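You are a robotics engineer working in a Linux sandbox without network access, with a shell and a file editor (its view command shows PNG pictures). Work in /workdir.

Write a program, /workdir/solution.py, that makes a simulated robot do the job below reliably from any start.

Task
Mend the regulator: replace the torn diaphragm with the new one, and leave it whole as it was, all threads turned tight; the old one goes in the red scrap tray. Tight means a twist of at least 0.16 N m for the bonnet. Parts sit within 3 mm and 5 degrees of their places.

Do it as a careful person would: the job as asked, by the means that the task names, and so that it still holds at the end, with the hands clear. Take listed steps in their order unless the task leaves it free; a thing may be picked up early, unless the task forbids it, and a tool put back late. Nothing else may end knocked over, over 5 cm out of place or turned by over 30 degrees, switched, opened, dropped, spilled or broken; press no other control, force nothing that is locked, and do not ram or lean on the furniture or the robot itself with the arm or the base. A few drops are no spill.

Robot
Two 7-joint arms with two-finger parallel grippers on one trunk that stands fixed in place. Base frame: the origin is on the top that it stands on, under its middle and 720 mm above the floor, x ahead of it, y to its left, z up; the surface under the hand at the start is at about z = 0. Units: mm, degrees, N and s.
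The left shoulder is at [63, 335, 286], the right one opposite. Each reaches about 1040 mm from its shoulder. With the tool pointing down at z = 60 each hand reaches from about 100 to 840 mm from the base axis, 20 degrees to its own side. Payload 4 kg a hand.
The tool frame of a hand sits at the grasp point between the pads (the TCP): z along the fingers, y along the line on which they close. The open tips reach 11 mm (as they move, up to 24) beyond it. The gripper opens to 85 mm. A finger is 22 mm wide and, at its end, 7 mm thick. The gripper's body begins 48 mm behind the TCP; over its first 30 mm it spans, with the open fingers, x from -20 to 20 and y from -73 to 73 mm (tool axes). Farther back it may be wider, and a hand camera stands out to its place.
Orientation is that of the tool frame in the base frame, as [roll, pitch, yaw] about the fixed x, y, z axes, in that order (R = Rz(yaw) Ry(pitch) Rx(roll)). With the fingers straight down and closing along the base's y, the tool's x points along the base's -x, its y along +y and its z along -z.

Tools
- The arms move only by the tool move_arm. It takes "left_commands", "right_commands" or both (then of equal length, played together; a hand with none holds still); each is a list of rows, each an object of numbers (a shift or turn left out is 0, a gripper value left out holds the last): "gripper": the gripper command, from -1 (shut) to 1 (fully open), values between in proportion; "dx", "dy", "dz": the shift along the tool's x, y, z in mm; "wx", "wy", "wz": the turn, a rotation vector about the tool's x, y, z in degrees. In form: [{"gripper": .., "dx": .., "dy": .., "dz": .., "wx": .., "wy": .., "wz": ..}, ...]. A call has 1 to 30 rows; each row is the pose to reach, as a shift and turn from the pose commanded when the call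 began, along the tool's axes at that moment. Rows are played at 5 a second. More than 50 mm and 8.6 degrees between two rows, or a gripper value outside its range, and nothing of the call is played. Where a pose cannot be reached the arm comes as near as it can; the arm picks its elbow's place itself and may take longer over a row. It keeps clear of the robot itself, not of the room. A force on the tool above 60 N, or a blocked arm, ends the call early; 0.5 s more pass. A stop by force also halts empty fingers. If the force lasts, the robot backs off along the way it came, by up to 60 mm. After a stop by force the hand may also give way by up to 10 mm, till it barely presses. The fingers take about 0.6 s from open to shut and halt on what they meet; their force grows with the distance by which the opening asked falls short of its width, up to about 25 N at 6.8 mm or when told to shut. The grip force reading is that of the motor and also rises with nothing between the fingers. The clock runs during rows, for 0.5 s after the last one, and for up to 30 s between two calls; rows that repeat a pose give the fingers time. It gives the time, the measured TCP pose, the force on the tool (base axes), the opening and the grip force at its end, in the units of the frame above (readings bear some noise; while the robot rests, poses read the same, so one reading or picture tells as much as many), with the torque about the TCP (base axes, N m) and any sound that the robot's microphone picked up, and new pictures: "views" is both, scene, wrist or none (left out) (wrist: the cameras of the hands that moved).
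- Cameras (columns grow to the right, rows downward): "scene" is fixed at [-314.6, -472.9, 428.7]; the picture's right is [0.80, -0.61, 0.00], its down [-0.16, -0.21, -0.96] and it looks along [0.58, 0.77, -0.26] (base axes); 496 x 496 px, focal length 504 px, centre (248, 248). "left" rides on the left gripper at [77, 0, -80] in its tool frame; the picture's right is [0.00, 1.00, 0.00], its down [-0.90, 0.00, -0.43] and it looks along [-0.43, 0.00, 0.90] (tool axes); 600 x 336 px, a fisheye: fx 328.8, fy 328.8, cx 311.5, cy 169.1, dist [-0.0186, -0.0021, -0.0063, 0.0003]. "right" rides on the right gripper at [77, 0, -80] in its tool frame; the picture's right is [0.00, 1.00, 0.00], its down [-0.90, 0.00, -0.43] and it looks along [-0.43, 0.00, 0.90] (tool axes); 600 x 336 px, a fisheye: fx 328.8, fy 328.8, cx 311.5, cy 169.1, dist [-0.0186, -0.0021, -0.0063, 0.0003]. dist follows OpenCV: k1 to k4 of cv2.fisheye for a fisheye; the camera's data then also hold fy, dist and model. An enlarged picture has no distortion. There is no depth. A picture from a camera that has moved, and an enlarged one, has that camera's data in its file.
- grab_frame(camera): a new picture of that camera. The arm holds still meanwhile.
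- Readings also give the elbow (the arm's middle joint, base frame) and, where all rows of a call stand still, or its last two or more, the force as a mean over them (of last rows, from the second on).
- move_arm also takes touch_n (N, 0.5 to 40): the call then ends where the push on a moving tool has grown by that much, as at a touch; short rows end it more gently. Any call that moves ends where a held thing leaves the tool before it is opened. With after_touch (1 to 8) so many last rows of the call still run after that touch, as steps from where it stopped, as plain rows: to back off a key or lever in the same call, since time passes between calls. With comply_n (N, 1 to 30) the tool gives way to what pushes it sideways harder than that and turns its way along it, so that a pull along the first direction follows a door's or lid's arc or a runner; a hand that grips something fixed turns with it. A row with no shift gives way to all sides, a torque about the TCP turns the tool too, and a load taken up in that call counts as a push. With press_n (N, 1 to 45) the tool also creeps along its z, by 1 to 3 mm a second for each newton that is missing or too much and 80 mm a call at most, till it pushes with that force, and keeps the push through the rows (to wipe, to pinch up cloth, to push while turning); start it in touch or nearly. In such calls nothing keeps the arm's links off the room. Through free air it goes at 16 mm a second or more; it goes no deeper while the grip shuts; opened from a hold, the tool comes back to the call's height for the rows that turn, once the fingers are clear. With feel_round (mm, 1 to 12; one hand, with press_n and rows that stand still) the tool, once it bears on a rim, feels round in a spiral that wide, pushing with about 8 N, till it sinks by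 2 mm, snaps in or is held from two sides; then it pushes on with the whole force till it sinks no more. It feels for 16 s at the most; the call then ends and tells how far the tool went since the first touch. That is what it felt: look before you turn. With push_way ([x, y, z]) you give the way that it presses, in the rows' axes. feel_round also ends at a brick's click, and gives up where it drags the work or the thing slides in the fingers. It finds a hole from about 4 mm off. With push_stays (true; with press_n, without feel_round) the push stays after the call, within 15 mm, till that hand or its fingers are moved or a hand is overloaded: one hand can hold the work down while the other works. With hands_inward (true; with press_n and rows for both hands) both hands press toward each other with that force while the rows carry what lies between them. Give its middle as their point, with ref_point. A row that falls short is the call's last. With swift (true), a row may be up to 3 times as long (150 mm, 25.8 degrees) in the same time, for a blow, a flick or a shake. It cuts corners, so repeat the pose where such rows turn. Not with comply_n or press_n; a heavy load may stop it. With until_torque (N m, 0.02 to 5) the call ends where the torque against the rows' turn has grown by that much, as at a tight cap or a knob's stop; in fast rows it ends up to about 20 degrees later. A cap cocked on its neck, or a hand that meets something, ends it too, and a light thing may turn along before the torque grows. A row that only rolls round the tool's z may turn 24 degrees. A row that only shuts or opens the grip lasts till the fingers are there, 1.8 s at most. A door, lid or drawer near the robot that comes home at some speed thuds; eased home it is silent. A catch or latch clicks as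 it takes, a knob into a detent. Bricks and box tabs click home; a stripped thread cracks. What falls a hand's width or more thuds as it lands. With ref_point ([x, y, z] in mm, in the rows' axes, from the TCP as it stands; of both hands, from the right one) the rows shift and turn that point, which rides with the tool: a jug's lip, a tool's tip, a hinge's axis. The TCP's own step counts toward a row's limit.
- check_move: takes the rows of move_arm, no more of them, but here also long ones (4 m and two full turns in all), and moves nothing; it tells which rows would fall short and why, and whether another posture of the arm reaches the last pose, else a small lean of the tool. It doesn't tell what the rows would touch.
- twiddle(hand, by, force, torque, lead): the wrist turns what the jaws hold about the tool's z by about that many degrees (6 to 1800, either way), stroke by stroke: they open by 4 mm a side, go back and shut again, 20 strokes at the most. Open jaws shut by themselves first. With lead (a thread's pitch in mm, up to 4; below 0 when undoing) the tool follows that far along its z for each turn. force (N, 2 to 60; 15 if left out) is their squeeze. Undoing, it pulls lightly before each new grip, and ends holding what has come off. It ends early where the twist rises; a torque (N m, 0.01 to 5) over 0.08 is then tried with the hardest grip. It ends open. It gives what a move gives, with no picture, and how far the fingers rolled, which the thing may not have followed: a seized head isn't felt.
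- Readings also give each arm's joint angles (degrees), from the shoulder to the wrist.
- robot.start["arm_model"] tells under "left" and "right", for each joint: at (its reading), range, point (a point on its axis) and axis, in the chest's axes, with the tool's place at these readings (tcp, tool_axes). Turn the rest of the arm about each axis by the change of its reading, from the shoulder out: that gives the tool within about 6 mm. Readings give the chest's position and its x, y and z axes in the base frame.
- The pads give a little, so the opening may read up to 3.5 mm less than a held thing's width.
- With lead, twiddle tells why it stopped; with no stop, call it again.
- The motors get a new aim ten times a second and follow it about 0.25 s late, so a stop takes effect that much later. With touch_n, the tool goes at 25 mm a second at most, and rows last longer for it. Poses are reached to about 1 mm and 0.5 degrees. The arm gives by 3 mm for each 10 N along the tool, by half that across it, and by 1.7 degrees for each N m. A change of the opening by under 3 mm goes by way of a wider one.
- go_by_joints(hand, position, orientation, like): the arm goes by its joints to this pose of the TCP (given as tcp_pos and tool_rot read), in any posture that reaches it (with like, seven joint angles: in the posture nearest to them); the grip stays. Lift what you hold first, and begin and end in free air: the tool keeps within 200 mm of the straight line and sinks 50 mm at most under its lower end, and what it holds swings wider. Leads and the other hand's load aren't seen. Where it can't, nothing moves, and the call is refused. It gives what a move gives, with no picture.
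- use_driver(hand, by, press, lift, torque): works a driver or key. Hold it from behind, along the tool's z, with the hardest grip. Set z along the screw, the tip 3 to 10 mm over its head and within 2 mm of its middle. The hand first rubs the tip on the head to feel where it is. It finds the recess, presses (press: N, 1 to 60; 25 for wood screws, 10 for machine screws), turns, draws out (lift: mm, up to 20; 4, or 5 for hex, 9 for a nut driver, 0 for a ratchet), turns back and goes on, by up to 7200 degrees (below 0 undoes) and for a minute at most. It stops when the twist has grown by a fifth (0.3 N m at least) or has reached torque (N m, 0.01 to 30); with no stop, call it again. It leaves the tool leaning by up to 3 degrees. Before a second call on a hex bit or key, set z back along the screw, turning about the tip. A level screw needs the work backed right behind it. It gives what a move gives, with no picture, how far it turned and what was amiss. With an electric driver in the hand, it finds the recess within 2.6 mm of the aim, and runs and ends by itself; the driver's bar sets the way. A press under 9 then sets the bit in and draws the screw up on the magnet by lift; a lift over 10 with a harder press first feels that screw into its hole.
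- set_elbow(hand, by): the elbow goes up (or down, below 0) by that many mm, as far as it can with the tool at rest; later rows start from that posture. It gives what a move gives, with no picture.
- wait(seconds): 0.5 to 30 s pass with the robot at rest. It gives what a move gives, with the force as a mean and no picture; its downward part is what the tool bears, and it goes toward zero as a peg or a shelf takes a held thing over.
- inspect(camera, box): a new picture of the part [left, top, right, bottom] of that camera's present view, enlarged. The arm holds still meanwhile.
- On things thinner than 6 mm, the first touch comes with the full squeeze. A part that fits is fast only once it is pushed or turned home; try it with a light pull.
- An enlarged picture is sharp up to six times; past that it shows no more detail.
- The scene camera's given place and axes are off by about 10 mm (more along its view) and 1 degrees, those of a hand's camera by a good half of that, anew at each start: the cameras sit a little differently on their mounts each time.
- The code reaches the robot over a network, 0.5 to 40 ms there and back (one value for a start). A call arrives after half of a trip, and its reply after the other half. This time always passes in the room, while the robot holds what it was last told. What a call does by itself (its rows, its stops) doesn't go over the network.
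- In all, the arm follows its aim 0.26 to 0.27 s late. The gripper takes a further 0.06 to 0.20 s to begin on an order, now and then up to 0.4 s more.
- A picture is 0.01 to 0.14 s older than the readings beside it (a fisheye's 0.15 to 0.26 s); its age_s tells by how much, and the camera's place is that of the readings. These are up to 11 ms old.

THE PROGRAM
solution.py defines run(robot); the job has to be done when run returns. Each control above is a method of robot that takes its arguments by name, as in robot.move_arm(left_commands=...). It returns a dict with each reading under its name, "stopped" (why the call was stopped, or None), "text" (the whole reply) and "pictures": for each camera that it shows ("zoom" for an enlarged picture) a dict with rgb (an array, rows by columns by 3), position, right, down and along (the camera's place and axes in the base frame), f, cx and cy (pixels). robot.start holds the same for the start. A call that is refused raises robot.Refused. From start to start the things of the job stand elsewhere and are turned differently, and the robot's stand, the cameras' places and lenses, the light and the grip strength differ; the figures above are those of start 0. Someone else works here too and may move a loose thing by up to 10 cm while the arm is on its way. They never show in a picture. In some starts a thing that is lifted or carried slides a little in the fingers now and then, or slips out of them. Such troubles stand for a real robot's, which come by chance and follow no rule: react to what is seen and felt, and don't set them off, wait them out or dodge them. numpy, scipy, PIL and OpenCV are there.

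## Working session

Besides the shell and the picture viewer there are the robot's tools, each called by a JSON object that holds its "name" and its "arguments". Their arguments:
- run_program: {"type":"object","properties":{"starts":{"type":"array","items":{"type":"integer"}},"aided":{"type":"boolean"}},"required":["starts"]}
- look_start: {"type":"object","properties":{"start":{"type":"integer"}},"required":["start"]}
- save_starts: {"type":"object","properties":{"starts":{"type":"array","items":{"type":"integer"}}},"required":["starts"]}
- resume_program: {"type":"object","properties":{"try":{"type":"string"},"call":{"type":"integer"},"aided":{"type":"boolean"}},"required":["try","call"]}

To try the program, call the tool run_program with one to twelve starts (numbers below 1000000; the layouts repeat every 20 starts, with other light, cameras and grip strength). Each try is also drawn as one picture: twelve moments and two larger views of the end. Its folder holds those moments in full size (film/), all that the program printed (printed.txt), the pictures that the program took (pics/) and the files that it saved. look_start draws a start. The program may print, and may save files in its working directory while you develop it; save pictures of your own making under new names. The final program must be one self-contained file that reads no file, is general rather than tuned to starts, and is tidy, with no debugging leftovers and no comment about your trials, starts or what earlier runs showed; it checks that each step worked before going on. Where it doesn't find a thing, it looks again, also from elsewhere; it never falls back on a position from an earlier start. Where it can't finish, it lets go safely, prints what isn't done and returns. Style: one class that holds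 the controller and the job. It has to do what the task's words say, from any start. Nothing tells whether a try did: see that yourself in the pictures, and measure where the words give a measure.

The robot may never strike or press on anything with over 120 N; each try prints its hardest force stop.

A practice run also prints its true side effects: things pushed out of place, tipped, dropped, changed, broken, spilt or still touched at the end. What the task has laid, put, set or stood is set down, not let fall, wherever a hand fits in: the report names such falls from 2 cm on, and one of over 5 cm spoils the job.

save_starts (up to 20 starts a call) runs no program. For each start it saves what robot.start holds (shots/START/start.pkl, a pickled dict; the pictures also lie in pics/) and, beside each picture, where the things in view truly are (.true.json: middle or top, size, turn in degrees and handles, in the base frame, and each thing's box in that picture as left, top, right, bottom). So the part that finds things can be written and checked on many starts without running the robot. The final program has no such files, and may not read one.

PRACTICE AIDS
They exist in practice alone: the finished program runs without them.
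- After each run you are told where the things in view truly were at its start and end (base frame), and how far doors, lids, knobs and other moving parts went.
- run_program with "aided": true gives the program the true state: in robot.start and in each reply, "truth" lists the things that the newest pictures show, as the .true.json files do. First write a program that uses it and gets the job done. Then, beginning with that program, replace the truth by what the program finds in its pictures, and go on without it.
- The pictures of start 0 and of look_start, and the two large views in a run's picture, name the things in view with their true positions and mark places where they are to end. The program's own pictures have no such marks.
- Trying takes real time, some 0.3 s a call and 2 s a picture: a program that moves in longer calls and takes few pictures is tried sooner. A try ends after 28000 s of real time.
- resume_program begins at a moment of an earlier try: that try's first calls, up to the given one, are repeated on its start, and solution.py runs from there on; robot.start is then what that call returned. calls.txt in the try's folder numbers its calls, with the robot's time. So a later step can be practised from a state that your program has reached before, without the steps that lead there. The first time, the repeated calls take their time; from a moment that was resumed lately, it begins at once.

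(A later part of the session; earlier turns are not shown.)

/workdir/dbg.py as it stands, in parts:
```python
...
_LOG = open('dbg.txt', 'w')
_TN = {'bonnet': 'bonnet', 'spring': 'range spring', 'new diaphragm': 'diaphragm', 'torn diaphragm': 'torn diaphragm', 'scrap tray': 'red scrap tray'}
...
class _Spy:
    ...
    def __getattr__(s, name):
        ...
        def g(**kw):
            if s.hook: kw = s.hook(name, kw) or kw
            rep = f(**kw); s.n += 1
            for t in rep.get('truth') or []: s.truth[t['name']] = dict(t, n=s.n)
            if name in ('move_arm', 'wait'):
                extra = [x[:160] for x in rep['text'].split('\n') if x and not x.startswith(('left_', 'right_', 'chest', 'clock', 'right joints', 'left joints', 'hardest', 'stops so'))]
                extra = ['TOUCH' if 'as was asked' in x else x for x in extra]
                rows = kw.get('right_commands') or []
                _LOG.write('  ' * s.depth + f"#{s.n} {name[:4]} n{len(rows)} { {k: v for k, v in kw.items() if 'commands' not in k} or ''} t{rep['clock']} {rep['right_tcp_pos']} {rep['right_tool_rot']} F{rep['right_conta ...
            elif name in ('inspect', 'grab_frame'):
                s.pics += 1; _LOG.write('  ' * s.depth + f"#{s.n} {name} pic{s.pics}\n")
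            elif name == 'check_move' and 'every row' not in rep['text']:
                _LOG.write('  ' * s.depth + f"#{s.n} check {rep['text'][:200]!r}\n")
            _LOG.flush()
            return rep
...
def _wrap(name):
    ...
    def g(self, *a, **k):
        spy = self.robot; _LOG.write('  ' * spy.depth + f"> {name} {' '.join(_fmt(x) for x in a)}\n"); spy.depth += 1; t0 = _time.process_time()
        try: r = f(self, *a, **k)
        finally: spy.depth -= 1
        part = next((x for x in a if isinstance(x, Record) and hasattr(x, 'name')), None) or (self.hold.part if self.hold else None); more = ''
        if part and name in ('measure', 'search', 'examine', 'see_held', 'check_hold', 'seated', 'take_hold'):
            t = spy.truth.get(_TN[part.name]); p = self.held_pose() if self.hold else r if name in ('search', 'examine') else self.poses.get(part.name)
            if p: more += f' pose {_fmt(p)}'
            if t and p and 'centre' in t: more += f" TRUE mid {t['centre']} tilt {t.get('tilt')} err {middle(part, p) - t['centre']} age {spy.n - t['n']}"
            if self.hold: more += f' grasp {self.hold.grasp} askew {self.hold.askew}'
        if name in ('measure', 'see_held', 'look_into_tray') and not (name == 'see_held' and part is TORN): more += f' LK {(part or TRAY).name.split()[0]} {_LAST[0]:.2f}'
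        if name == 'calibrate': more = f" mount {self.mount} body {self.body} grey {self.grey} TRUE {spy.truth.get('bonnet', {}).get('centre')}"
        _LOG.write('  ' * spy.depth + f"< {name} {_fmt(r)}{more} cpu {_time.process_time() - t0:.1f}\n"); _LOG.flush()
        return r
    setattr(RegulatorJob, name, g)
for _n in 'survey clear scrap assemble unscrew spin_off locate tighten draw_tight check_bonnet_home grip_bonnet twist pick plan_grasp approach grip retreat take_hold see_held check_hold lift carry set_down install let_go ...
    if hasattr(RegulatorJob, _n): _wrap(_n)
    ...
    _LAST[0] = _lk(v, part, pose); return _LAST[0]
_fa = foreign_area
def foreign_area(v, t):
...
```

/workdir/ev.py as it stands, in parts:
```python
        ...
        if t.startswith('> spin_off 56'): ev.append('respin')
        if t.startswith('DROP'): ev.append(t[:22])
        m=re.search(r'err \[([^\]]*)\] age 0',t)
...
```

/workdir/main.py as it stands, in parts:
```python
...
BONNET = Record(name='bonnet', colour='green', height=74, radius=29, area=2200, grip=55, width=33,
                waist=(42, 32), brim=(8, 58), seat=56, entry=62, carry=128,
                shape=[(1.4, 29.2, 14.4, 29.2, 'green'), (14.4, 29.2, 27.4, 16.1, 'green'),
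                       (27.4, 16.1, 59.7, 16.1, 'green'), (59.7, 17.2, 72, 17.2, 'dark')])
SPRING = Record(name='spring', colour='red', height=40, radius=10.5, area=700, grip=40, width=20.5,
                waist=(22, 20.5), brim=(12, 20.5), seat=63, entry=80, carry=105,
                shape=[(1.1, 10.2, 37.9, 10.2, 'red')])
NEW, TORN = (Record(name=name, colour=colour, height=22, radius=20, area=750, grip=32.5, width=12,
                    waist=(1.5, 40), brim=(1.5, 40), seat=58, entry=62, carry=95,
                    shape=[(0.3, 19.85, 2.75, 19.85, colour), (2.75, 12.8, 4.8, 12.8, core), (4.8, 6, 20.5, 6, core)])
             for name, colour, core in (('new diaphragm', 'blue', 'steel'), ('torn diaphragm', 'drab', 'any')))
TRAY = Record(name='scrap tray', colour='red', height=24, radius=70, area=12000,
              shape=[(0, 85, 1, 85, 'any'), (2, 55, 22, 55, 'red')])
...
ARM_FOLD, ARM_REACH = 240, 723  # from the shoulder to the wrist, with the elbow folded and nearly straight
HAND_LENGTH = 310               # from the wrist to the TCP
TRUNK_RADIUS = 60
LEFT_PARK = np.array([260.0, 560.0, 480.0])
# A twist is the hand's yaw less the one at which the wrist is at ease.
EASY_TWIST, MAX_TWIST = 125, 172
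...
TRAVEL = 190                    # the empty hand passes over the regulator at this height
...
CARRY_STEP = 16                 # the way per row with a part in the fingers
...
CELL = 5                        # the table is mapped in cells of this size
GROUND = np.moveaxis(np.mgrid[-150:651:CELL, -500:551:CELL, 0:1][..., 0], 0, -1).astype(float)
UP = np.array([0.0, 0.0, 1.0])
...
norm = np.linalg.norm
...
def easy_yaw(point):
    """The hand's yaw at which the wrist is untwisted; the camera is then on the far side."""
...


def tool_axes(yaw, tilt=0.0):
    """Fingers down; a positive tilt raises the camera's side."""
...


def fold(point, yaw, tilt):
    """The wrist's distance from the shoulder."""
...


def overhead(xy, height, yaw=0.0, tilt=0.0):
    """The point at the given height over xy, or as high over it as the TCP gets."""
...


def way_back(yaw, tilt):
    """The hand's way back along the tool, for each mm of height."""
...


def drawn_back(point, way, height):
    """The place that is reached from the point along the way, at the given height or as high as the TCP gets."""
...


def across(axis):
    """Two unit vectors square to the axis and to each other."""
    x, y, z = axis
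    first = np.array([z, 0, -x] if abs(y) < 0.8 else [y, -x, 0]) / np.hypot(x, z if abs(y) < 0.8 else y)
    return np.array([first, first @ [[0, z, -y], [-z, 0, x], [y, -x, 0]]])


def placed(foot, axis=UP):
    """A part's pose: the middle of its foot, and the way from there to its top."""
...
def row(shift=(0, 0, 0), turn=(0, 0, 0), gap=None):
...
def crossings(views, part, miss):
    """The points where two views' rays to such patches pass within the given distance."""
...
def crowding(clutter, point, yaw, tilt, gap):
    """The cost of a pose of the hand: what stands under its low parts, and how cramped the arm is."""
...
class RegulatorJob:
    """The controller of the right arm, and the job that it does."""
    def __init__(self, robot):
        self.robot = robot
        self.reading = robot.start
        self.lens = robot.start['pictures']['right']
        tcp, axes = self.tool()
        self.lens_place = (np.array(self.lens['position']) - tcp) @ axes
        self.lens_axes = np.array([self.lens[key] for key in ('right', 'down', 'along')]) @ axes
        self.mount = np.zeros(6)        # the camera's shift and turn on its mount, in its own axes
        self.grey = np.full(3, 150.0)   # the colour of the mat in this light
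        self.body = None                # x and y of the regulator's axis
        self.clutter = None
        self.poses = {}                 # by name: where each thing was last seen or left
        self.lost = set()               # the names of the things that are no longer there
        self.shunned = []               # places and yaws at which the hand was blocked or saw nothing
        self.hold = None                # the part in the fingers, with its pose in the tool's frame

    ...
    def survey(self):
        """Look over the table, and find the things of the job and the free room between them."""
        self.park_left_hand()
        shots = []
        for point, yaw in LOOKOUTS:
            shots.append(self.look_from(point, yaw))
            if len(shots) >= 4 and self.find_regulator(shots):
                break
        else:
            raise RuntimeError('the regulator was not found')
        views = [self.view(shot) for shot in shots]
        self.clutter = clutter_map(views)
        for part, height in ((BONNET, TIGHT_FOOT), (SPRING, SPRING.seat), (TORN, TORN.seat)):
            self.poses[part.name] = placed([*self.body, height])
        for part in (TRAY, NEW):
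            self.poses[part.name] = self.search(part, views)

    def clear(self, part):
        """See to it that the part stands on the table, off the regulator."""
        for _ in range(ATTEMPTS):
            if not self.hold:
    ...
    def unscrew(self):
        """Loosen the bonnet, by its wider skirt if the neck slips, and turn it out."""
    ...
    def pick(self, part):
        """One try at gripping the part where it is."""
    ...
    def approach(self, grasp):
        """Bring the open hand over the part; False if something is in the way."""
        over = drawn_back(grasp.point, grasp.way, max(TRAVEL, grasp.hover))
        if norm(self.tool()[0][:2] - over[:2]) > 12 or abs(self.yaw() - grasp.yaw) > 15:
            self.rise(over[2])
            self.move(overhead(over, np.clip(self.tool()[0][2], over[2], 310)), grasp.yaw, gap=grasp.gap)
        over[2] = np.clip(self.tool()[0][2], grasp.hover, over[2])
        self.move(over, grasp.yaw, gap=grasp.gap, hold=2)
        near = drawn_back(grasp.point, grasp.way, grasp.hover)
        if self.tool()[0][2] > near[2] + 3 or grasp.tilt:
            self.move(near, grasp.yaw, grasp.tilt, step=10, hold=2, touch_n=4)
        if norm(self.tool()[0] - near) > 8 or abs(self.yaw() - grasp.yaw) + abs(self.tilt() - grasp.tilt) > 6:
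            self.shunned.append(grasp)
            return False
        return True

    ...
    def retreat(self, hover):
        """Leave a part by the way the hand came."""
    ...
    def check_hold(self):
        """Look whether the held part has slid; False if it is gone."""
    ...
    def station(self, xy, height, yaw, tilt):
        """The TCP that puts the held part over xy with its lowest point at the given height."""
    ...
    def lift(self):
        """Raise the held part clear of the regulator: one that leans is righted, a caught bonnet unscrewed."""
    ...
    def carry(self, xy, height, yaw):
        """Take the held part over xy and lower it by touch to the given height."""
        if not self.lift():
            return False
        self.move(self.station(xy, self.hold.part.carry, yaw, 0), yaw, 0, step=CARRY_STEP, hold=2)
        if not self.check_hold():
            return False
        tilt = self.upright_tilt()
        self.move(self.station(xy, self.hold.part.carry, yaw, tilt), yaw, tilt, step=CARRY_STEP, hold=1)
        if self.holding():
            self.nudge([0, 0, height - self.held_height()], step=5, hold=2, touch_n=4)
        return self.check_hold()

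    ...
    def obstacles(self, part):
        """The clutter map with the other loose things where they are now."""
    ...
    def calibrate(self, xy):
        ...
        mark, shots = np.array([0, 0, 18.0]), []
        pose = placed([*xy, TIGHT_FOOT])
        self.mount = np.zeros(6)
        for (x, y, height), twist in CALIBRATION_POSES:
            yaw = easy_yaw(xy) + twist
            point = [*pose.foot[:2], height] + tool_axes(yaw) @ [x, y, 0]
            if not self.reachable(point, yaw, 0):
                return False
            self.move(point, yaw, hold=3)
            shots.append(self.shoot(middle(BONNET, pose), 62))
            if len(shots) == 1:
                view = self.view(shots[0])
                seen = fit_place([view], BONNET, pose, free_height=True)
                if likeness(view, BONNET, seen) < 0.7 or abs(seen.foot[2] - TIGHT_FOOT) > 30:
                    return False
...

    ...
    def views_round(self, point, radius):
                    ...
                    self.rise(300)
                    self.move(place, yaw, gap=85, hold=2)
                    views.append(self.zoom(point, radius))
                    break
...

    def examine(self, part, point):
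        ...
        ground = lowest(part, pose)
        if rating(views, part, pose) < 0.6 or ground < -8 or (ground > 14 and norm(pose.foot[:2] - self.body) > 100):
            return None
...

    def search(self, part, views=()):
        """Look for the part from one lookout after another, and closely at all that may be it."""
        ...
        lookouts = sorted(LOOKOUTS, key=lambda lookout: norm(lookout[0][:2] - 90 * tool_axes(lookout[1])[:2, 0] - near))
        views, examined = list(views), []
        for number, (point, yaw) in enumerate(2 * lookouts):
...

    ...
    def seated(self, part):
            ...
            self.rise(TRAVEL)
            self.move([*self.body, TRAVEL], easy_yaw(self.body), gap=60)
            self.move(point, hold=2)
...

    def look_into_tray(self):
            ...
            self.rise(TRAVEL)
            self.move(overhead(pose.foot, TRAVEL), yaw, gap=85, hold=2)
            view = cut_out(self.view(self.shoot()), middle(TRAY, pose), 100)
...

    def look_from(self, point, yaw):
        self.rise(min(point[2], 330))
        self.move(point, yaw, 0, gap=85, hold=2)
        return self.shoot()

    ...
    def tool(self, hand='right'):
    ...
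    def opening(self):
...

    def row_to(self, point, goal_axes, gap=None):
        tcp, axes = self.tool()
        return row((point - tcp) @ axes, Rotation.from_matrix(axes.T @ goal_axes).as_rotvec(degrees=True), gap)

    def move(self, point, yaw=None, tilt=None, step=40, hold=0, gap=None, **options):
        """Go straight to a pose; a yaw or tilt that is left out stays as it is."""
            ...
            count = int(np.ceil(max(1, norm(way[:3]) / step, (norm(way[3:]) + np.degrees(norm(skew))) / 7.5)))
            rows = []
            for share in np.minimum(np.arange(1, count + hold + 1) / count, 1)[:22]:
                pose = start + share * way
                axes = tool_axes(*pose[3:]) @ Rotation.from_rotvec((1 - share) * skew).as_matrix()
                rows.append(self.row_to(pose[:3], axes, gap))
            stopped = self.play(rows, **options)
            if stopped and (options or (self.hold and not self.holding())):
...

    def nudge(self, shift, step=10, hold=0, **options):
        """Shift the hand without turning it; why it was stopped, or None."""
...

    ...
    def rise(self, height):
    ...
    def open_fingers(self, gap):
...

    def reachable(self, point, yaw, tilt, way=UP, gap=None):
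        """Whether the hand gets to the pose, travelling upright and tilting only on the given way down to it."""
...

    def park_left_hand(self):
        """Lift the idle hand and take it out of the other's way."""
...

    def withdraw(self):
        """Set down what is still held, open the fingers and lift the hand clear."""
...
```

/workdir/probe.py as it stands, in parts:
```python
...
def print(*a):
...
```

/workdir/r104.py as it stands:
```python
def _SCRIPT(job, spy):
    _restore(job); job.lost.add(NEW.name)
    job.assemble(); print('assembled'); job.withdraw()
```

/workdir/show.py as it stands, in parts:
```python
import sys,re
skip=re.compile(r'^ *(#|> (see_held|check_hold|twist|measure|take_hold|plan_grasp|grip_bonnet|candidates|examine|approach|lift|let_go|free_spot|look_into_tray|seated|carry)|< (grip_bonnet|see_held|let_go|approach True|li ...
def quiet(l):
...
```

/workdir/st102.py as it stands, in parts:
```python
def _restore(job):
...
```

View /workdir/t.png

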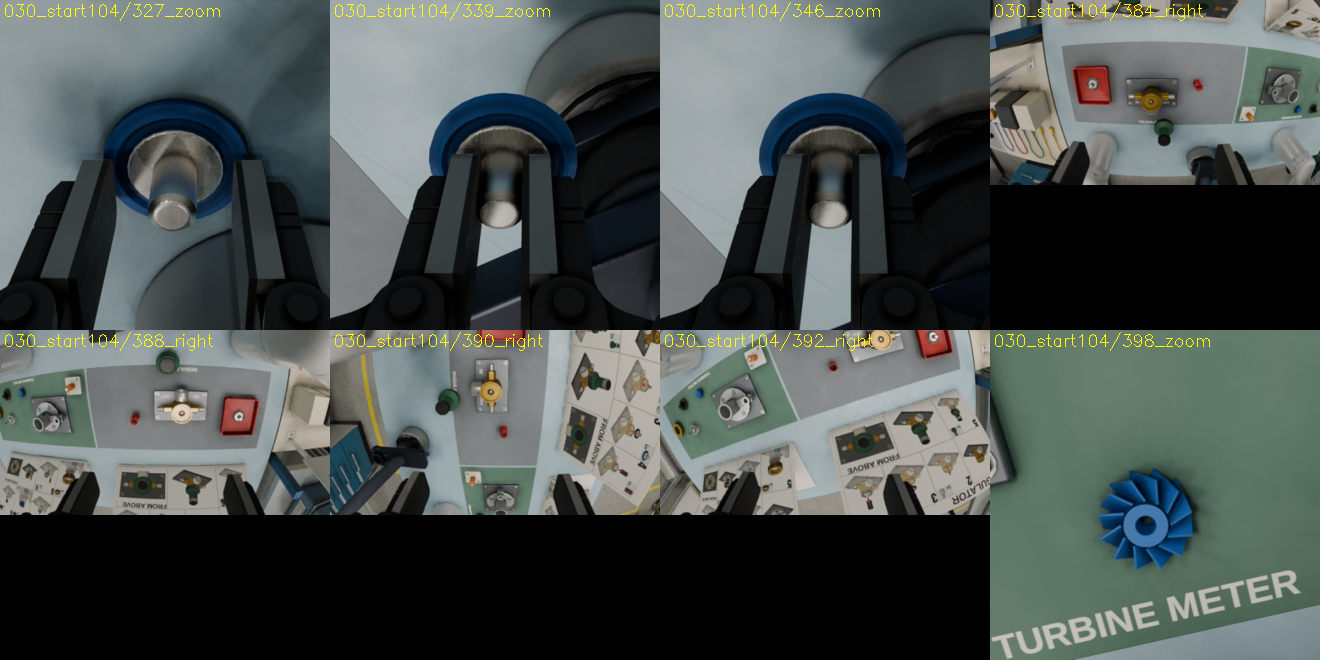

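```bash
cd /workdir && python - <<'E'
s=open('main.py').read()
def rep(old,new):
    global s
    assert s.count(old)==1,(s.count(old),old)
    s=s.replace(old,new)

rep('''TRUNK_RADIUS = 60
''','''TRUNK_RADIUS = 60
OPEN_ROOM = (190, 110)          # ahead of the trunk, on either side, the hand turns freely
''')
rep('''def across(axis):''','''def in_the_open(pose):
    """For a pose of the hand (x, y, z, yaw, tilt), an upright one with its twist in the open room."""
    point = np.array([OPEN_ROOM[0], np.copysign(OPEN_ROOM[1], pose[1]), pose[2]])
    return np.array([*point, easy_yaw(point) + pose[3] - easy_yaw(pose), 0])


def across(axis):''')
rep('''        self.lost = set() ''','''        self.look_alikes = []           # where other things of the new diaphragm's colour and size stand
        self.lost = set() ''')
rep('''            self.poses[part.name] = self.search(part, views)

''','''            self.poses[part.name] = self.search(part, views)
        self.look_alikes = [point[:2] for point in crossings(views, NEW, 16)
                            if norm(point[:2] - self.poses[NEW.name].foot[:2]) > 2 * NEW.radius]

''')
rep("views, examined = list(views), []","views, examined = list(views), list(self.look_alikes)")
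rep("if rating(views, part, pose) < 0.6 or ground","if rating(views, part, pose) < 0.7 or ground")

rep("            self.move(overhead(over, np.clip(self.tool()[0][2], over[2], 310)), grasp.yaw, gap=grasp.gap)",
    "            self.travel(overhead(over, np.clip(self.tool()[0][2], over[2], 310)), grasp.yaw, gap=grasp.gap)")
rep('''        self.move(self.station(xy, self.hold.part.carry, yaw, 0), yaw, 0, step=CARRY_STEP, hold=2)
        if not self.check_hold():
''','''        arrived = self.travel(self.station(xy, self.hold.part.carry, yaw, 0), yaw, step=CARRY_STEP, hold=2)
        if not self.check_hold() or not arrived:
''')
rep("                    self.move(place, yaw, gap=85, hold=2)\n","                    self.travel(place, yaw, gap=85, hold=2)\n")
rep("            self.move([*self.body, TRAVEL], easy_yaw(self.body), gap=60)","            self.travel([*self.body, TRAVEL], easy_yaw(self.body), gap=60)")
rep("            self.move(overhead(pose.foot, TRAVEL), yaw, gap=85, hold=2)","            self.travel(overhead(pose.foot, TRAVEL), yaw, gap=85, hold=2)")
rep("        self.move(point, yaw, 0, gap=85, hold=2)\n","        self.travel(point, yaw, gap=85, hold=2)\n")
rep("            self.move(point, yaw, hold=3)\n","            self.travel(point, yaw, hold=3)\n")

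rep('''    def nudge(self, shift''','''    def travel(self, point, yaw, **options):
        """Go to an upright pose, round the robot itself if need be; whether the hand got there."""
        goal = np.array([*point, yaw, 0])
        for pose in [*(self.detour([goal], options.get('gap')) or []), goal]:
            self.move(pose[:3], *pose[3:], **options)
        return norm(self.tool()[0] - point) < 10

    def nudge(self, shift''')

a=s.index('    def reachable('); b=s.index('    def park_left_hand(')
s=s[:a]+'''    def detour(self, path, gap):
        """The poses by which the hand gets to a path and along it: none for the straight way, None for no way."""
        tcp, yaw, tilt = self.tool()[0], self.yaw(), self.tilt()
        start = np.array([*tcp, yaw, tilt])
        if tcp[2] < min(path[0][2], TRAVEL) - 30:
            start = np.array([*drawn_back(tcp, way_back(yaw, tilt), TRAVEL), yaw, 0])
        for detour in ([], [in_the_open(start), in_the_open(path[0])]):
            poses = [start, *detour, *path]
            poses = [pose for first, second in zip(poses, poses[1:]) for pose in (first, (first + second) / 2)]
            rows = [self.row_to(pose[:3], tool_axes(*pose[3:]), gap) for pose in [*poses, path[-1]]]
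            answer = self.robot.check_move(right_commands=rows)['text']
            if 'every row is in reach' in answer:
                return detour
        return None

    def reachable(self, point, yaw, tilt, way=UP, gap=None):
        """Whether the hand gets to the pose, travelling upright and tilting only on the given way down to it."""
        point = np.asarray(point, float)
        if fold(point, yaw, tilt) < ARM_FOLD or abs(yaw - easy_yaw(point)) > MAX_TWIST:
            return False
        path = [[*drawn_back(point, way, max(point[2], TRAVEL)), yaw, 0], [*point, yaw, tilt]]
        if tilt:
            path.insert(1, [*overhead(point + 60 * way, point[2] + 60, yaw, tilt), yaw, tilt])
        return self.detour(np.array(path), gap) is not None

'''+s[b:]
open('main.py','w').write(s)

d=open('dbg.py').read()
d=d.replace(" grip retreat "," grip retreat travel ")
d=d.replace("""_LOG.write('  ' * s.depth + f"#{s.n} check {rep['text'][:200]!r}\\n")""","""_LOG.write('  ' * s.depth + f"#{s.n} chk {rep['text'][29:150]!r}\\n")""")
d=d.replace("_fa = foreign_area","""_rt = rating; _RT = [0]
def rating(v, part, pose):
    _RT[0] = _rt(v, part, pose); return _RT[0]
_dt = RegulatorJob.detour
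def _detour(self, path, gap):
    r = _dt(self, path, gap)
    if r: _LOG.write('  ' * self.robot.depth + f'DETOUR to {path[-1]}\\n')
    return r
RegulatorJob.detour = _detour
_fa = foreign_area""")
d=d.replace("        if name == 'calibrate':","        if name == 'examine': more += f' RT {_RT[0]:.2f}'\n        if name == 'calibrate':")
open('dbg.py','w').write(d)
t=open('show.py').read().replace("|seated|carry)|< (grip_bonnet|","|seated|carry|travel|retreat|grip )|< (travel True|retreat|grip True|grip_bonnet|"); open('show.py','w').write(t)
t=open('ev.py').read().replace("        if t.startswith('DROP')","        if t.startswith('DETOUR'): ev.append('detour')\n        if t.startswith('< travel False'): ev.append('travelF')\n        if t.startswith('DROP')"); open('ev.py','w').write(t)
E
awk 'length>120{print FILENAME": "FNR}' main.py; cat main.py dbg.py st104.py r104.py > solution.py; python -m py_compile solution.py
```

```text
(no output)
```

{"name": "resume_program", "arguments": {"try": "026_start104", "call": 227, "aided": true}}

```text
start 104: the program ran to its end; ended at 524 s after 219 calls; force stops 0; side effects: none; picture: runs/031_start104/film.png
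truly, at the start (base frame, mm): diaphragm middle [87.0, -29.0, 11.0], turned 158.0 degrees; bonnet middle [245.0, 165.0, 88.0], turned -90.0 degrees; red scrap tray top [270.0, 330.0, 4.0], turned -90.0 degrees; dust cap middle [545.0, 700.0, 355.0], turned 0.0 degrees; regulator leaflet middle [538.0, 181.0, 133.0], turned -90.0 degrees; gas meter middle [610.0, 685.0, 220.0], turned 0.0 degrees; dust cap middle [675.0, 700.0, 355.0], turned 0.0 degrees; pulse sensor middle [180.0, -130.0, 28.0], turned -90.0 degrees; scrap tray middle [270.0, 330.0, 12.0], turned -90.0 degrees; turbine meter leaflet middle [534.0, -350.0, 133.0], turned -90.0 degrees
truly, at the end (base frame, mm): range spring middle [246.0, 165.0, 83.0], turned -60.0 degrees; bonnet middle [245.0, 165.0, 93.0], turned 32.0 degrees; torn diaphragm middle [272.0, 331.0, 15.0], turned -57.0 degrees; red scrap tray top [270.0, 330.0, 4.0], turned -90.0 degrees; scrap tray middle [270.0, 330.0, 12.0], turned -90.0 degrees; dust cap middle [545.0, 700.0, 355.0], turned 0.0 degrees; regulator leaflet middle [538.0, 181.0, 133.0], turned -90.0 degrees; pulse sensor middle [180.0, -130.0, 28.0], turned -90.0 degrees
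assembled
calls 217 pics 38 clock 523.7
```

```bash
cd /workdir && python show.py 031_start104 | cut -c1-180 | head -60; cat > r102.py <<'E'
def _SCRIPT(job, spy):
    _restore(job); job.lost.add(SPRING.name)
    job.clear(SPRING); print('cleared'); job.withdraw()
E
cat main.py dbg.py st102.py r102.py > solution.py
```

```text
===== 031_start104
> assemble
  > pick new diaphragm
    > locate new diaphragm
      < examine None RT 0.00
      > search new diaphragm
        < candidates [<[ 10.5 -78.1  -0.6] tilt 0 s0.83>]
        < examine <[ 11.2 -79.1   0. ] tilt 0> pose <[ 11.2 -79.1   0. ] tilt 0> TRUE mid [10.0, -79.0, 11.0] tilt 0 err [ 1.2 -0.1  0. ] RT 0.95
      < search <[ 11.2 -79.1   0. ] tilt 0> pose <[ 11.2 -79.1   0. ] tilt 0> TRUE mid [10.0, -79.0, 11.0] tilt 0 err [ 1.2 -0.1  0. ]
    < locate <[ 11.2 -79.1   0. ] tilt 0>
    < plan_grasp <grasp [ 11.2 -79.1  32.5] twist 150 w12 tilt 0 True>
      < plan_grasp <grasp [ 11.4 -79.   32.5] twist 150 w12 tilt 0 True>
  < pick True
  > install
      < travel False
    < carry False
  < install False
  > clear new diaphragm
    < free_spot [[345.  90.] -93.78]
    > set_down [345.  90.] 0 -93.78
          DETOUR to [345.1  91.  128.  -93.8   0. ]
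        < check_hold True pose <[346.3  89.3  95.6] tilt 0> TRUE mid [347.0, 91.0, 106.0] tilt 0 err [-0.7 -1.8  0.6] grasp [-1. 22. -0.] askew False
    < set_down True
    > locate new diaphragm
    < locate <[346.7  90.8   0. ] tilt 0>
  < clear None
  > pick new diaphragm
    > locate new diaphragm
    < locate <[346.7  90.8   0. ] tilt 0>
    < plan_grasp <grasp [346.7  90.8  32.5] twist -30 w12 tilt 0 True>
      < plan_grasp <grasp [346.5  91.3  32.5] twist -30 w12 tilt 0 True>
  < pick True
  > install
  < install True
  > pick spring
    > locate spring
    < locate <[276.  44.   0.] tilt 0>
    < plan_grasp <grasp [276.  44.  40.] twist 0 w20 tilt 0 True>
      < plan_grasp <grasp [277.   44.3  40. ] twist 0 w20 tilt 0 True>
  < pick True
  > install
  < install True
  > pick bonnet
    > locate bonnet
    < locate <[131. 131.   0.] tilt 0>
    < plan_grasp <grasp [131. 131.  55.] twist 0 w33 tilt 0 True>
      < plan_grasp <grasp [131.8 129.9  55. ] twist 0 w33 tilt 0 True>
  < pick True
  > install
  < install True
< assemble None
> withdraw
< withdraw None
```

{"name": "resume_program", "arguments": {"try": "026_start102", "call": 153, "aided": true}}

```text
start 102: the program ran to its end; ended at 248 s after 39 calls; force stops 0; side effects: none; picture: runs/032_start102/film.png
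truly, at the start (base frame, mm): diaphragm middle [208.0, 169.0, 11.0], turned 81.0 degrees; bonnet middle [215.0, 55.0, 88.0], turned 180.0 degrees; red scrap tray top [380.0, 30.0, 4.0], turned -180.0 degrees; scrap tray middle [380.0, 30.0, 12.0], turned -180.0 degrees; regulator leaflet middle [155.0, -163.0, 133.0], turned -180.0 degrees; yellow hose middle [610.0, 307.0, 4.0]; yellow hose plug middle [582.0, 206.0, 8.0], turned -180.0 degrees; dust cap middle [750.0, -245.0, 355.0], turned -90.0 degrees
truly, at the end (base frame, mm): diaphragm middle [208.0, 169.0, 11.0], turned 81.0 degrees; range spring middle [130.0, 152.0, 20.0], turned -170.0 degrees; bonnet middle [290.0, 156.0, 37.0], turned -69.0 degrees; torn diaphragm middle [215.0, 55.0, 69.0], turned 180.0 degrees; red scrap tray top [380.0, 30.0, 4.0], turned -180.0 degrees; pulse sensor middle [-80.0, 120.0, 28.0], turned -180.0 degrees; regulator leaflet middle [155.0, -163.0, 133.0], turned -180.0 degrees; scrap tray middle [380.0, 30.0, 12.0], turned -180.0 degrees
cleared
calls 37 pics 9 clock 248.4
```

```bash
cd /workdir && python show.py 032_start102 | cut -c1-180 | head -70
```

```text
===== 032_start102
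> clear spring
  > locate spring
    < examine <[130.  151.3   0. ] tilt 0> pose <[130.  151.3   0. ] tilt 0> TRUE mid [130.0, 152.0, 20.0] tilt 0 err [ 0.  -0.7  0. ] RT 0.87
    > search spring
      < candidates [<[129.  151.2  -2.8] tilt 0 s0.90>]
      < examine <[130.3 151.3   0. ] tilt 0> pose <[130.3 151.3   0. ] tilt 0> TRUE mid [130.0, 152.0, 20.0] tilt 0 err [ 0.3 -0.7  0. ] RT 0.97
    < search <[130.3 151.3   0. ] tilt 0> pose <[130.3 151.3   0. ] tilt 0> TRUE mid [130.0, 152.0, 20.0] tilt 0 err [ 0.3 -0.7  0. ]
  < locate <[130.3 151.3   0. ] tilt 0>
< clear None
> withdraw
< withdraw None
```

```bash
cd /workdir && grep -n "" runs/031_start104/dbg.txt | sed -n '/> install/,/< set_down/p' | cut -c1-210 | head -60
```

```text
120:  > install 
121:    > lift 
122:      #87 move n4 {'touch_n': 12} t373.8 [12.0, -78.8, 52.7] [179.9, 0.0, -108.5] F[-0.6, -0.3, -0.3] T0.01 op11.5 
123:      #88 move n7  t375.7 [12.2, -78.6, 128.8] [-179.8, -0.2, -108.5] F[0.2, -0.1, 0.0] T0.01 op11.5 
124:      > check_hold 
125:        > see_held 
126:          #89 inspect pic13
127:        < see_held [ 3.1 16.7  4.7] pose <[ 12.6 -77.8  95.8] tilt 0 az 117> TRUE mid [12.0, -79.0, 107.0] tilt 1 err [ 0.6  1.2 -0.2] age 0 grasp [-1. 22. -0.] askew False LK new 0.95 cpu 0.6
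128:      < check_hold True pose <[ 12.6 -77.8  95.8] tilt 0 az 117> TRUE mid [12.0, -79.0, 107.0] tilt 1 err [ 0.6  1.2 -0.2] age 0 grasp [-1. 22. -0.] askew False cpu 0.6
129:    < lift True cpu 0.6
130:    > carry [245.9 164.6] 70 -110.28
131:      > lift 
132:      < lift True cpu 0.0
133:      > travel [246.2 165.5 128. ] -110.28
134:        #90 chk "row 2, 3 (row 2: the arm would meet the robot's body; short by 146.0 mm and 78.0 degrees; another posture of the arm reac"
135:        #91 chk 'row 7 (row 7: joint 6, 7 at its end (1 is at the shoulder); short by 15.0 mm and 129.0 degrees; another posture of the ar'
136:        #92 move n22  t377.3 [28.1, -62.0, 128.0] [-179.8, -0.4, -120.8] F[0.2, 0.2, 0.0] T0.0 op11.5 ["right hand out of reach, approached as far as the arm can: row 2 (row 2: the arm would meet the robot'
137:        #93 move n22  t378.0 [27.8, -62.2, 128.1] [-179.8, -0.3, -120.6] F[-0.2, -0.2, -0.2] T0.01 op11.5 ["right hand out of reach, approached as far as the arm can: row 1 (row 1: the arm would meet the ro
138:        #94 move n22  t378.7 [27.8, -62.2, 128.1] [-179.8, -0.3, -120.6] F[-0.1, 0.4, 0.0] T0.02 op11.5 ["right hand out of reach, approached as far as the arm can: row 1 (row 1: the arm would meet the robo
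139:        #95 move n22  t379.5 [27.8, -62.2, 128.1] [-179.8, -0.3, -120.6] F[0.3, 0.0, 0.8] T-0.01 op11.5 ["right hand out of reach, approached as far as the arm can: row 1 (row 1: the arm would meet the robo
140:        #96 move n22  t380.2 [27.8, -62.2, 128.1] [-179.8, -0.3, -120.6] F[0.5, -0.3, 0.1] T0.02 op11.5 ["right hand out of reach, approached as far as the arm can: row 1 (row 1: the arm would meet the robo
141:      < travel False cpu 0.0
142:      > check_hold 
143:        > see_held 
144:          #97 inspect pic14
145:        < see_held [ 4.1 14.8  4.8] pose <[ 28.3 -61.6  95.1] tilt 0 az 93> TRUE mid [28.0, -63.0, 106.0] tilt 1 err [0.3 1.5 0.1] age 0 grasp [-1. 22. -0.] askew False LK new 0.92 cpu 0.7
146:      < check_hold True pose <[ 28.3 -61.6  95.1] tilt 0 az 93> TRUE mid [28.0, -63.0, 106.0] tilt 1 err [0.3 1.5 0.1] age 0 grasp [-1. 22. -0.] askew False cpu 0.7
147:    < carry False cpu 0.8
148:  < install False cpu 1.4
149:  > clear new diaphragm
150:    > free_spot 
151:      #98 chk 'row 3, 4, 5 (row 3: joint 6, 7 at its end (1 is at the shoulder); short by 62.0 mm and 87.0 degrees; another posture of t'
152:      #99 chk 'row 5, 6, 7, 8, 9 (row 5: joint 6, 7 at its end (1 is at the shoulder); short by 35.0 mm and 88.0 degrees; another postur'
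153:    < free_spot [[345.  90.] -93.78] cpu 0.1
154:    > set_down [345.  90.] 0 -93.78
155:      > carry [345.  90.] 18 -93.78
156:        > lift 
157:        < lift True cpu 0.0
158:        > travel [345.1  91.  128. ] -93.78
159:          #101 chk "row 2 (row 2: the arm would meet the robot's body; short by 176.0 mm and 77.0 degrees; another posture of the arm reaches"
160:          DETOUR to [345.1  91.  128.  -93.8   0. ]
161:          #103 move n13  t384.2 [189.6, -111.1, 127.5] [-180.0, 0.3, -158.1] F[-0.5, -0.5, 0.6] T0.0 op11.5 
162:          #104 move n16  t387.9 [188.6, 110.3, 128.8] [-179.5, -0.1, 104.2] F[-0.2, -0.4, -0.4] T0.02 op11.5 
163:          #105 move n12  t390.8 [346.4, 90.1, 128.6] [-180.0, -0.2, 86.2] F[-0.2, 0.3, 0.2] T0.02 op11.5 
164:        < travel True cpu 0.0
165:        > check_hold 
166:          > see_held 
167:            #106 inspect pic15
168:          < see_held [ 4.5 15.3  6. ] pose <[346.3  89.3  95.6] tilt 0 az -94> TRUE mid [347.0, 91.0, 106.0] tilt 0 err [-0.7 -1.8  0.6] age 0 grasp [-1. 22. -0.] askew False LK new 0.95 cpu 0.9
169:        < check_hold True pose <[346.3  89.3  95.6] tilt 0 az -94> TRUE mid [347.0, 91.0, 106.0] tilt 0 err [-0.7 -1.8  0.6] age 0 grasp [-1. 22. -0.] askew False cpu 0.9
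170:        #107 move n2  t392.7 [344.8, 91.5, 127.2] [179.8, 0.3, 86.2] F[-0.7, 0.4, -0.7] T-0.01 op11.5 
171:        #108 move n18 {'touch_n': 4} t396.8 [343.6, 91.6, 51.2] [179.8, 0.3, 86.2] F[0.1, -0.1, 0.0] T-0.02 op11.5 
172:        > check_hold 
173:          > see_held 
174:            #109 inspect pic16
175:          < see_held [ 4.4 15.1  6.2] pose <[343.6  90.5  18.2] tilt 0 az 120> TRUE mid [344.0, 92.0, 29.0] tilt 0 err [-0.4 -1.5  0.2] age 0 grasp [-1. 22. -0.] askew False LK new 0.94 cpu 0.8
176:        < check_hold True pose <[343.6  90.5  18.2] tilt 0 az 120> TRUE mid [344.0, 92.0, 29.0] tilt 0 err [-0.4 -1.5  0.2] age 0 grasp [-1. 22. -0.] askew False cpu 0.8
177:      < carry True cpu 1.7
178:      #110 move n2 {'touch_n': 3} t398.5 [346.0, 91.2, 45.3] [180.0, -0.2, 86.2] F[-0.6, 0.2, 0.4] T0.02 op11.5 
179:      #111 move n13 {'touch_n': 2.5} t401.1 [345.9, 90.6, 33.1] [180.0, -0.2, 86.2] F[0.5, -0.5, -0.8] T-0.02 op11.5 ['TOUCH']
```

```bash
cd /workdir && python - <<'E'
s=open('main.py').read()
def rep(old,new):
    global s
    assert s.count(old)==1,(s.count(old),old)
    s=s.replace(old,new)
rep('''    def row_to(self, point, goal_axes, gap=None):
        tcp, axes = self.tool()
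        return row((point - tcp) @ axes, Rotation.from_matrix(axes.T @ goal_axes).as_rotvec(degrees=True), gap)
''','''    def row_to(self, pose, gap=None, skew=(0, 0, 0)):
        """The row that leads to a pose (x, y, z, yaw, tilt), the long way round if the yaw asks for it."""
        tcp, axes = self.tool()
        turn = Rotation.from_matrix(axes.T @ tool_axes(*pose[3:])) * Rotation.from_rotvec(skew)
        turn = turn.as_rotvec(degrees=True)
        if abs(self.yaw() - pose[3] - turn[2]) > 180:
            turn = turn * (1 - 360 / norm(turn))
        return row((pose[:3] - tcp) @ axes, turn, gap)
''')
rep('''            rows = []
            for share in np.minimum(np.arange(1, count + hold + 1) / count, 1)[:22]:
                pose = start + share * way
                axes = tool_axes(*pose[3:]) @ Rotation.from_rotvec((1 - share) * skew).as_matrix()
                rows.append(self.row_to(pose[:3], axes, gap))
''','''            shares = np.minimum(np.arange(1, count + hold + 1) / count, 1)[:22]
            rows = [self.row_to(start + share * way, gap, (1 - share) * skew) for share in shares]
''')
rep('''            rows = [self.row_to(pose[:3], tool_axes(*pose[3:]), gap) for pose in [*poses, path[-1]]]
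            answer = self.robot.check_move(right_commands=rows)['text']
            if 'every row is in reach' in answer:
''','''            rows = [self.row_to(pose, gap) for pose in [*poses, path[-1]]]
            if 'every row is in reach' in self.robot.check_move(right_commands=rows)['text']:
''')
open('main.py','w').write(s)
E
cat > awk1.py <<'E'

def _SCRIPT(job, spy):
    rng = np.random.default_rng(int(abs(sum(spy.start['right_tcp_pos']) * 10)) + _SEED)
    job.survey(); job.unscrew(); job.clear(BONNET); job.clear(SPRING)
    def where(part):
        seen = {}
        for c in ('right', 'scene'):
            for t in spy.grab_frame(camera=c).get('truth') or []: seen[t['name']] = t
        t = seen.get(_TN[part.name]); return t and (t['centre'], t['tilt'])
    def say(msg): print(msg); _LOG.write(msg + '\n')
    for k in range(_N):
        part = [SPRING, SPRING, NEW, BONNET][rng.integers(4)]
        job.shunned = []
        if not job.pick(part): continue
        room = cv2.distanceTransform((job.obstacles(part) < 0.3).astype(np.uint8), cv2.DIST_L2, 5) * CELL
        found = None
        for _ in range(40):
            z = rng.random()
            if z < .4: a = np.radians(rng.uniform(-115, 115)); xy = rng.uniform(82, 130) * np.array([np.cos(a), np.sin(a)])
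            elif z < .8: a = np.radians(rng.uniform(-120, 20)); xy = [60, 330] + rng.uniform(95, 170) * np.array([np.cos(a), np.sin(a)])
            elif z < .9: xy = rng.uniform([180, 300], [400, 390])
            else: a = np.radians(rng.uniform(0, 100)); xy = [60, -330] + rng.uniform(130, 230) * np.array([np.cos(a), np.sin(a)])
            if z >= .8 and room[tuple(np.round((xy - GROUND[0, 0, :2]) / CELL).astype(int))] < 30: continue
            if any(norm(job.poses[o.name].foot[:2] - xy) < o.radius + 55 for o in (BONNET, SPRING, NEW, TRAY) if o is not part): continue
            for _ in range(7):
                tilt = rng.choice([-33, 33]) if part is SPRING or (part is BONNET and rng.random() < .7) else 0
                yaw = easy_yaw(xy) + rng.uniform(-160, 160); P = job.station(xy, 10, yaw, tilt); way = way_back(yaw, tilt)
                if crowding(job.clutter, P, yaw, tilt, 40) < 40 and job.reachable(P, yaw, tilt, way): found = P, yaw, tilt, way; break
            if found: break
        if not found or not job.lift(): job.clear(part); continue
        P, yaw, tilt, way = found
        job.rise(TRAVEL); job.travel(drawn_back(P, way, TRAVEL), yaw); job.move(drawn_back(P, way, P[2] + 50), yaw, tilt, step=12, touch_n=5)
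        job.move(P, yaw, tilt, step=8, touch_n=4); job.open_fingers(job.opening() + 22); job.hold = None
        job.retreat(P[2] + 50); job.travel([*job.body, 250], easy_yaw(job.body), gap=85)
        t0 = job.reading['clock']; job.lost.add(part.name); job.poses[part.name] = placed([*job.body + (xy - job.body) * 0.45, 60])
        say(f'DROP {part.name} at {xy.round()} -> {where(part)}')
        try: job.clear(part); say(f"   ok {job.reading['clock'] - t0:.0f} s")
        except RuntimeError as e: say(f'   FAIL {e}'); break
    job.withdraw()
_N = 5; _SEED = 0
E
cat main.py dbg.py awk1.py > solution.py; python -m py_compile solution.py
```

```text
(no output)
```

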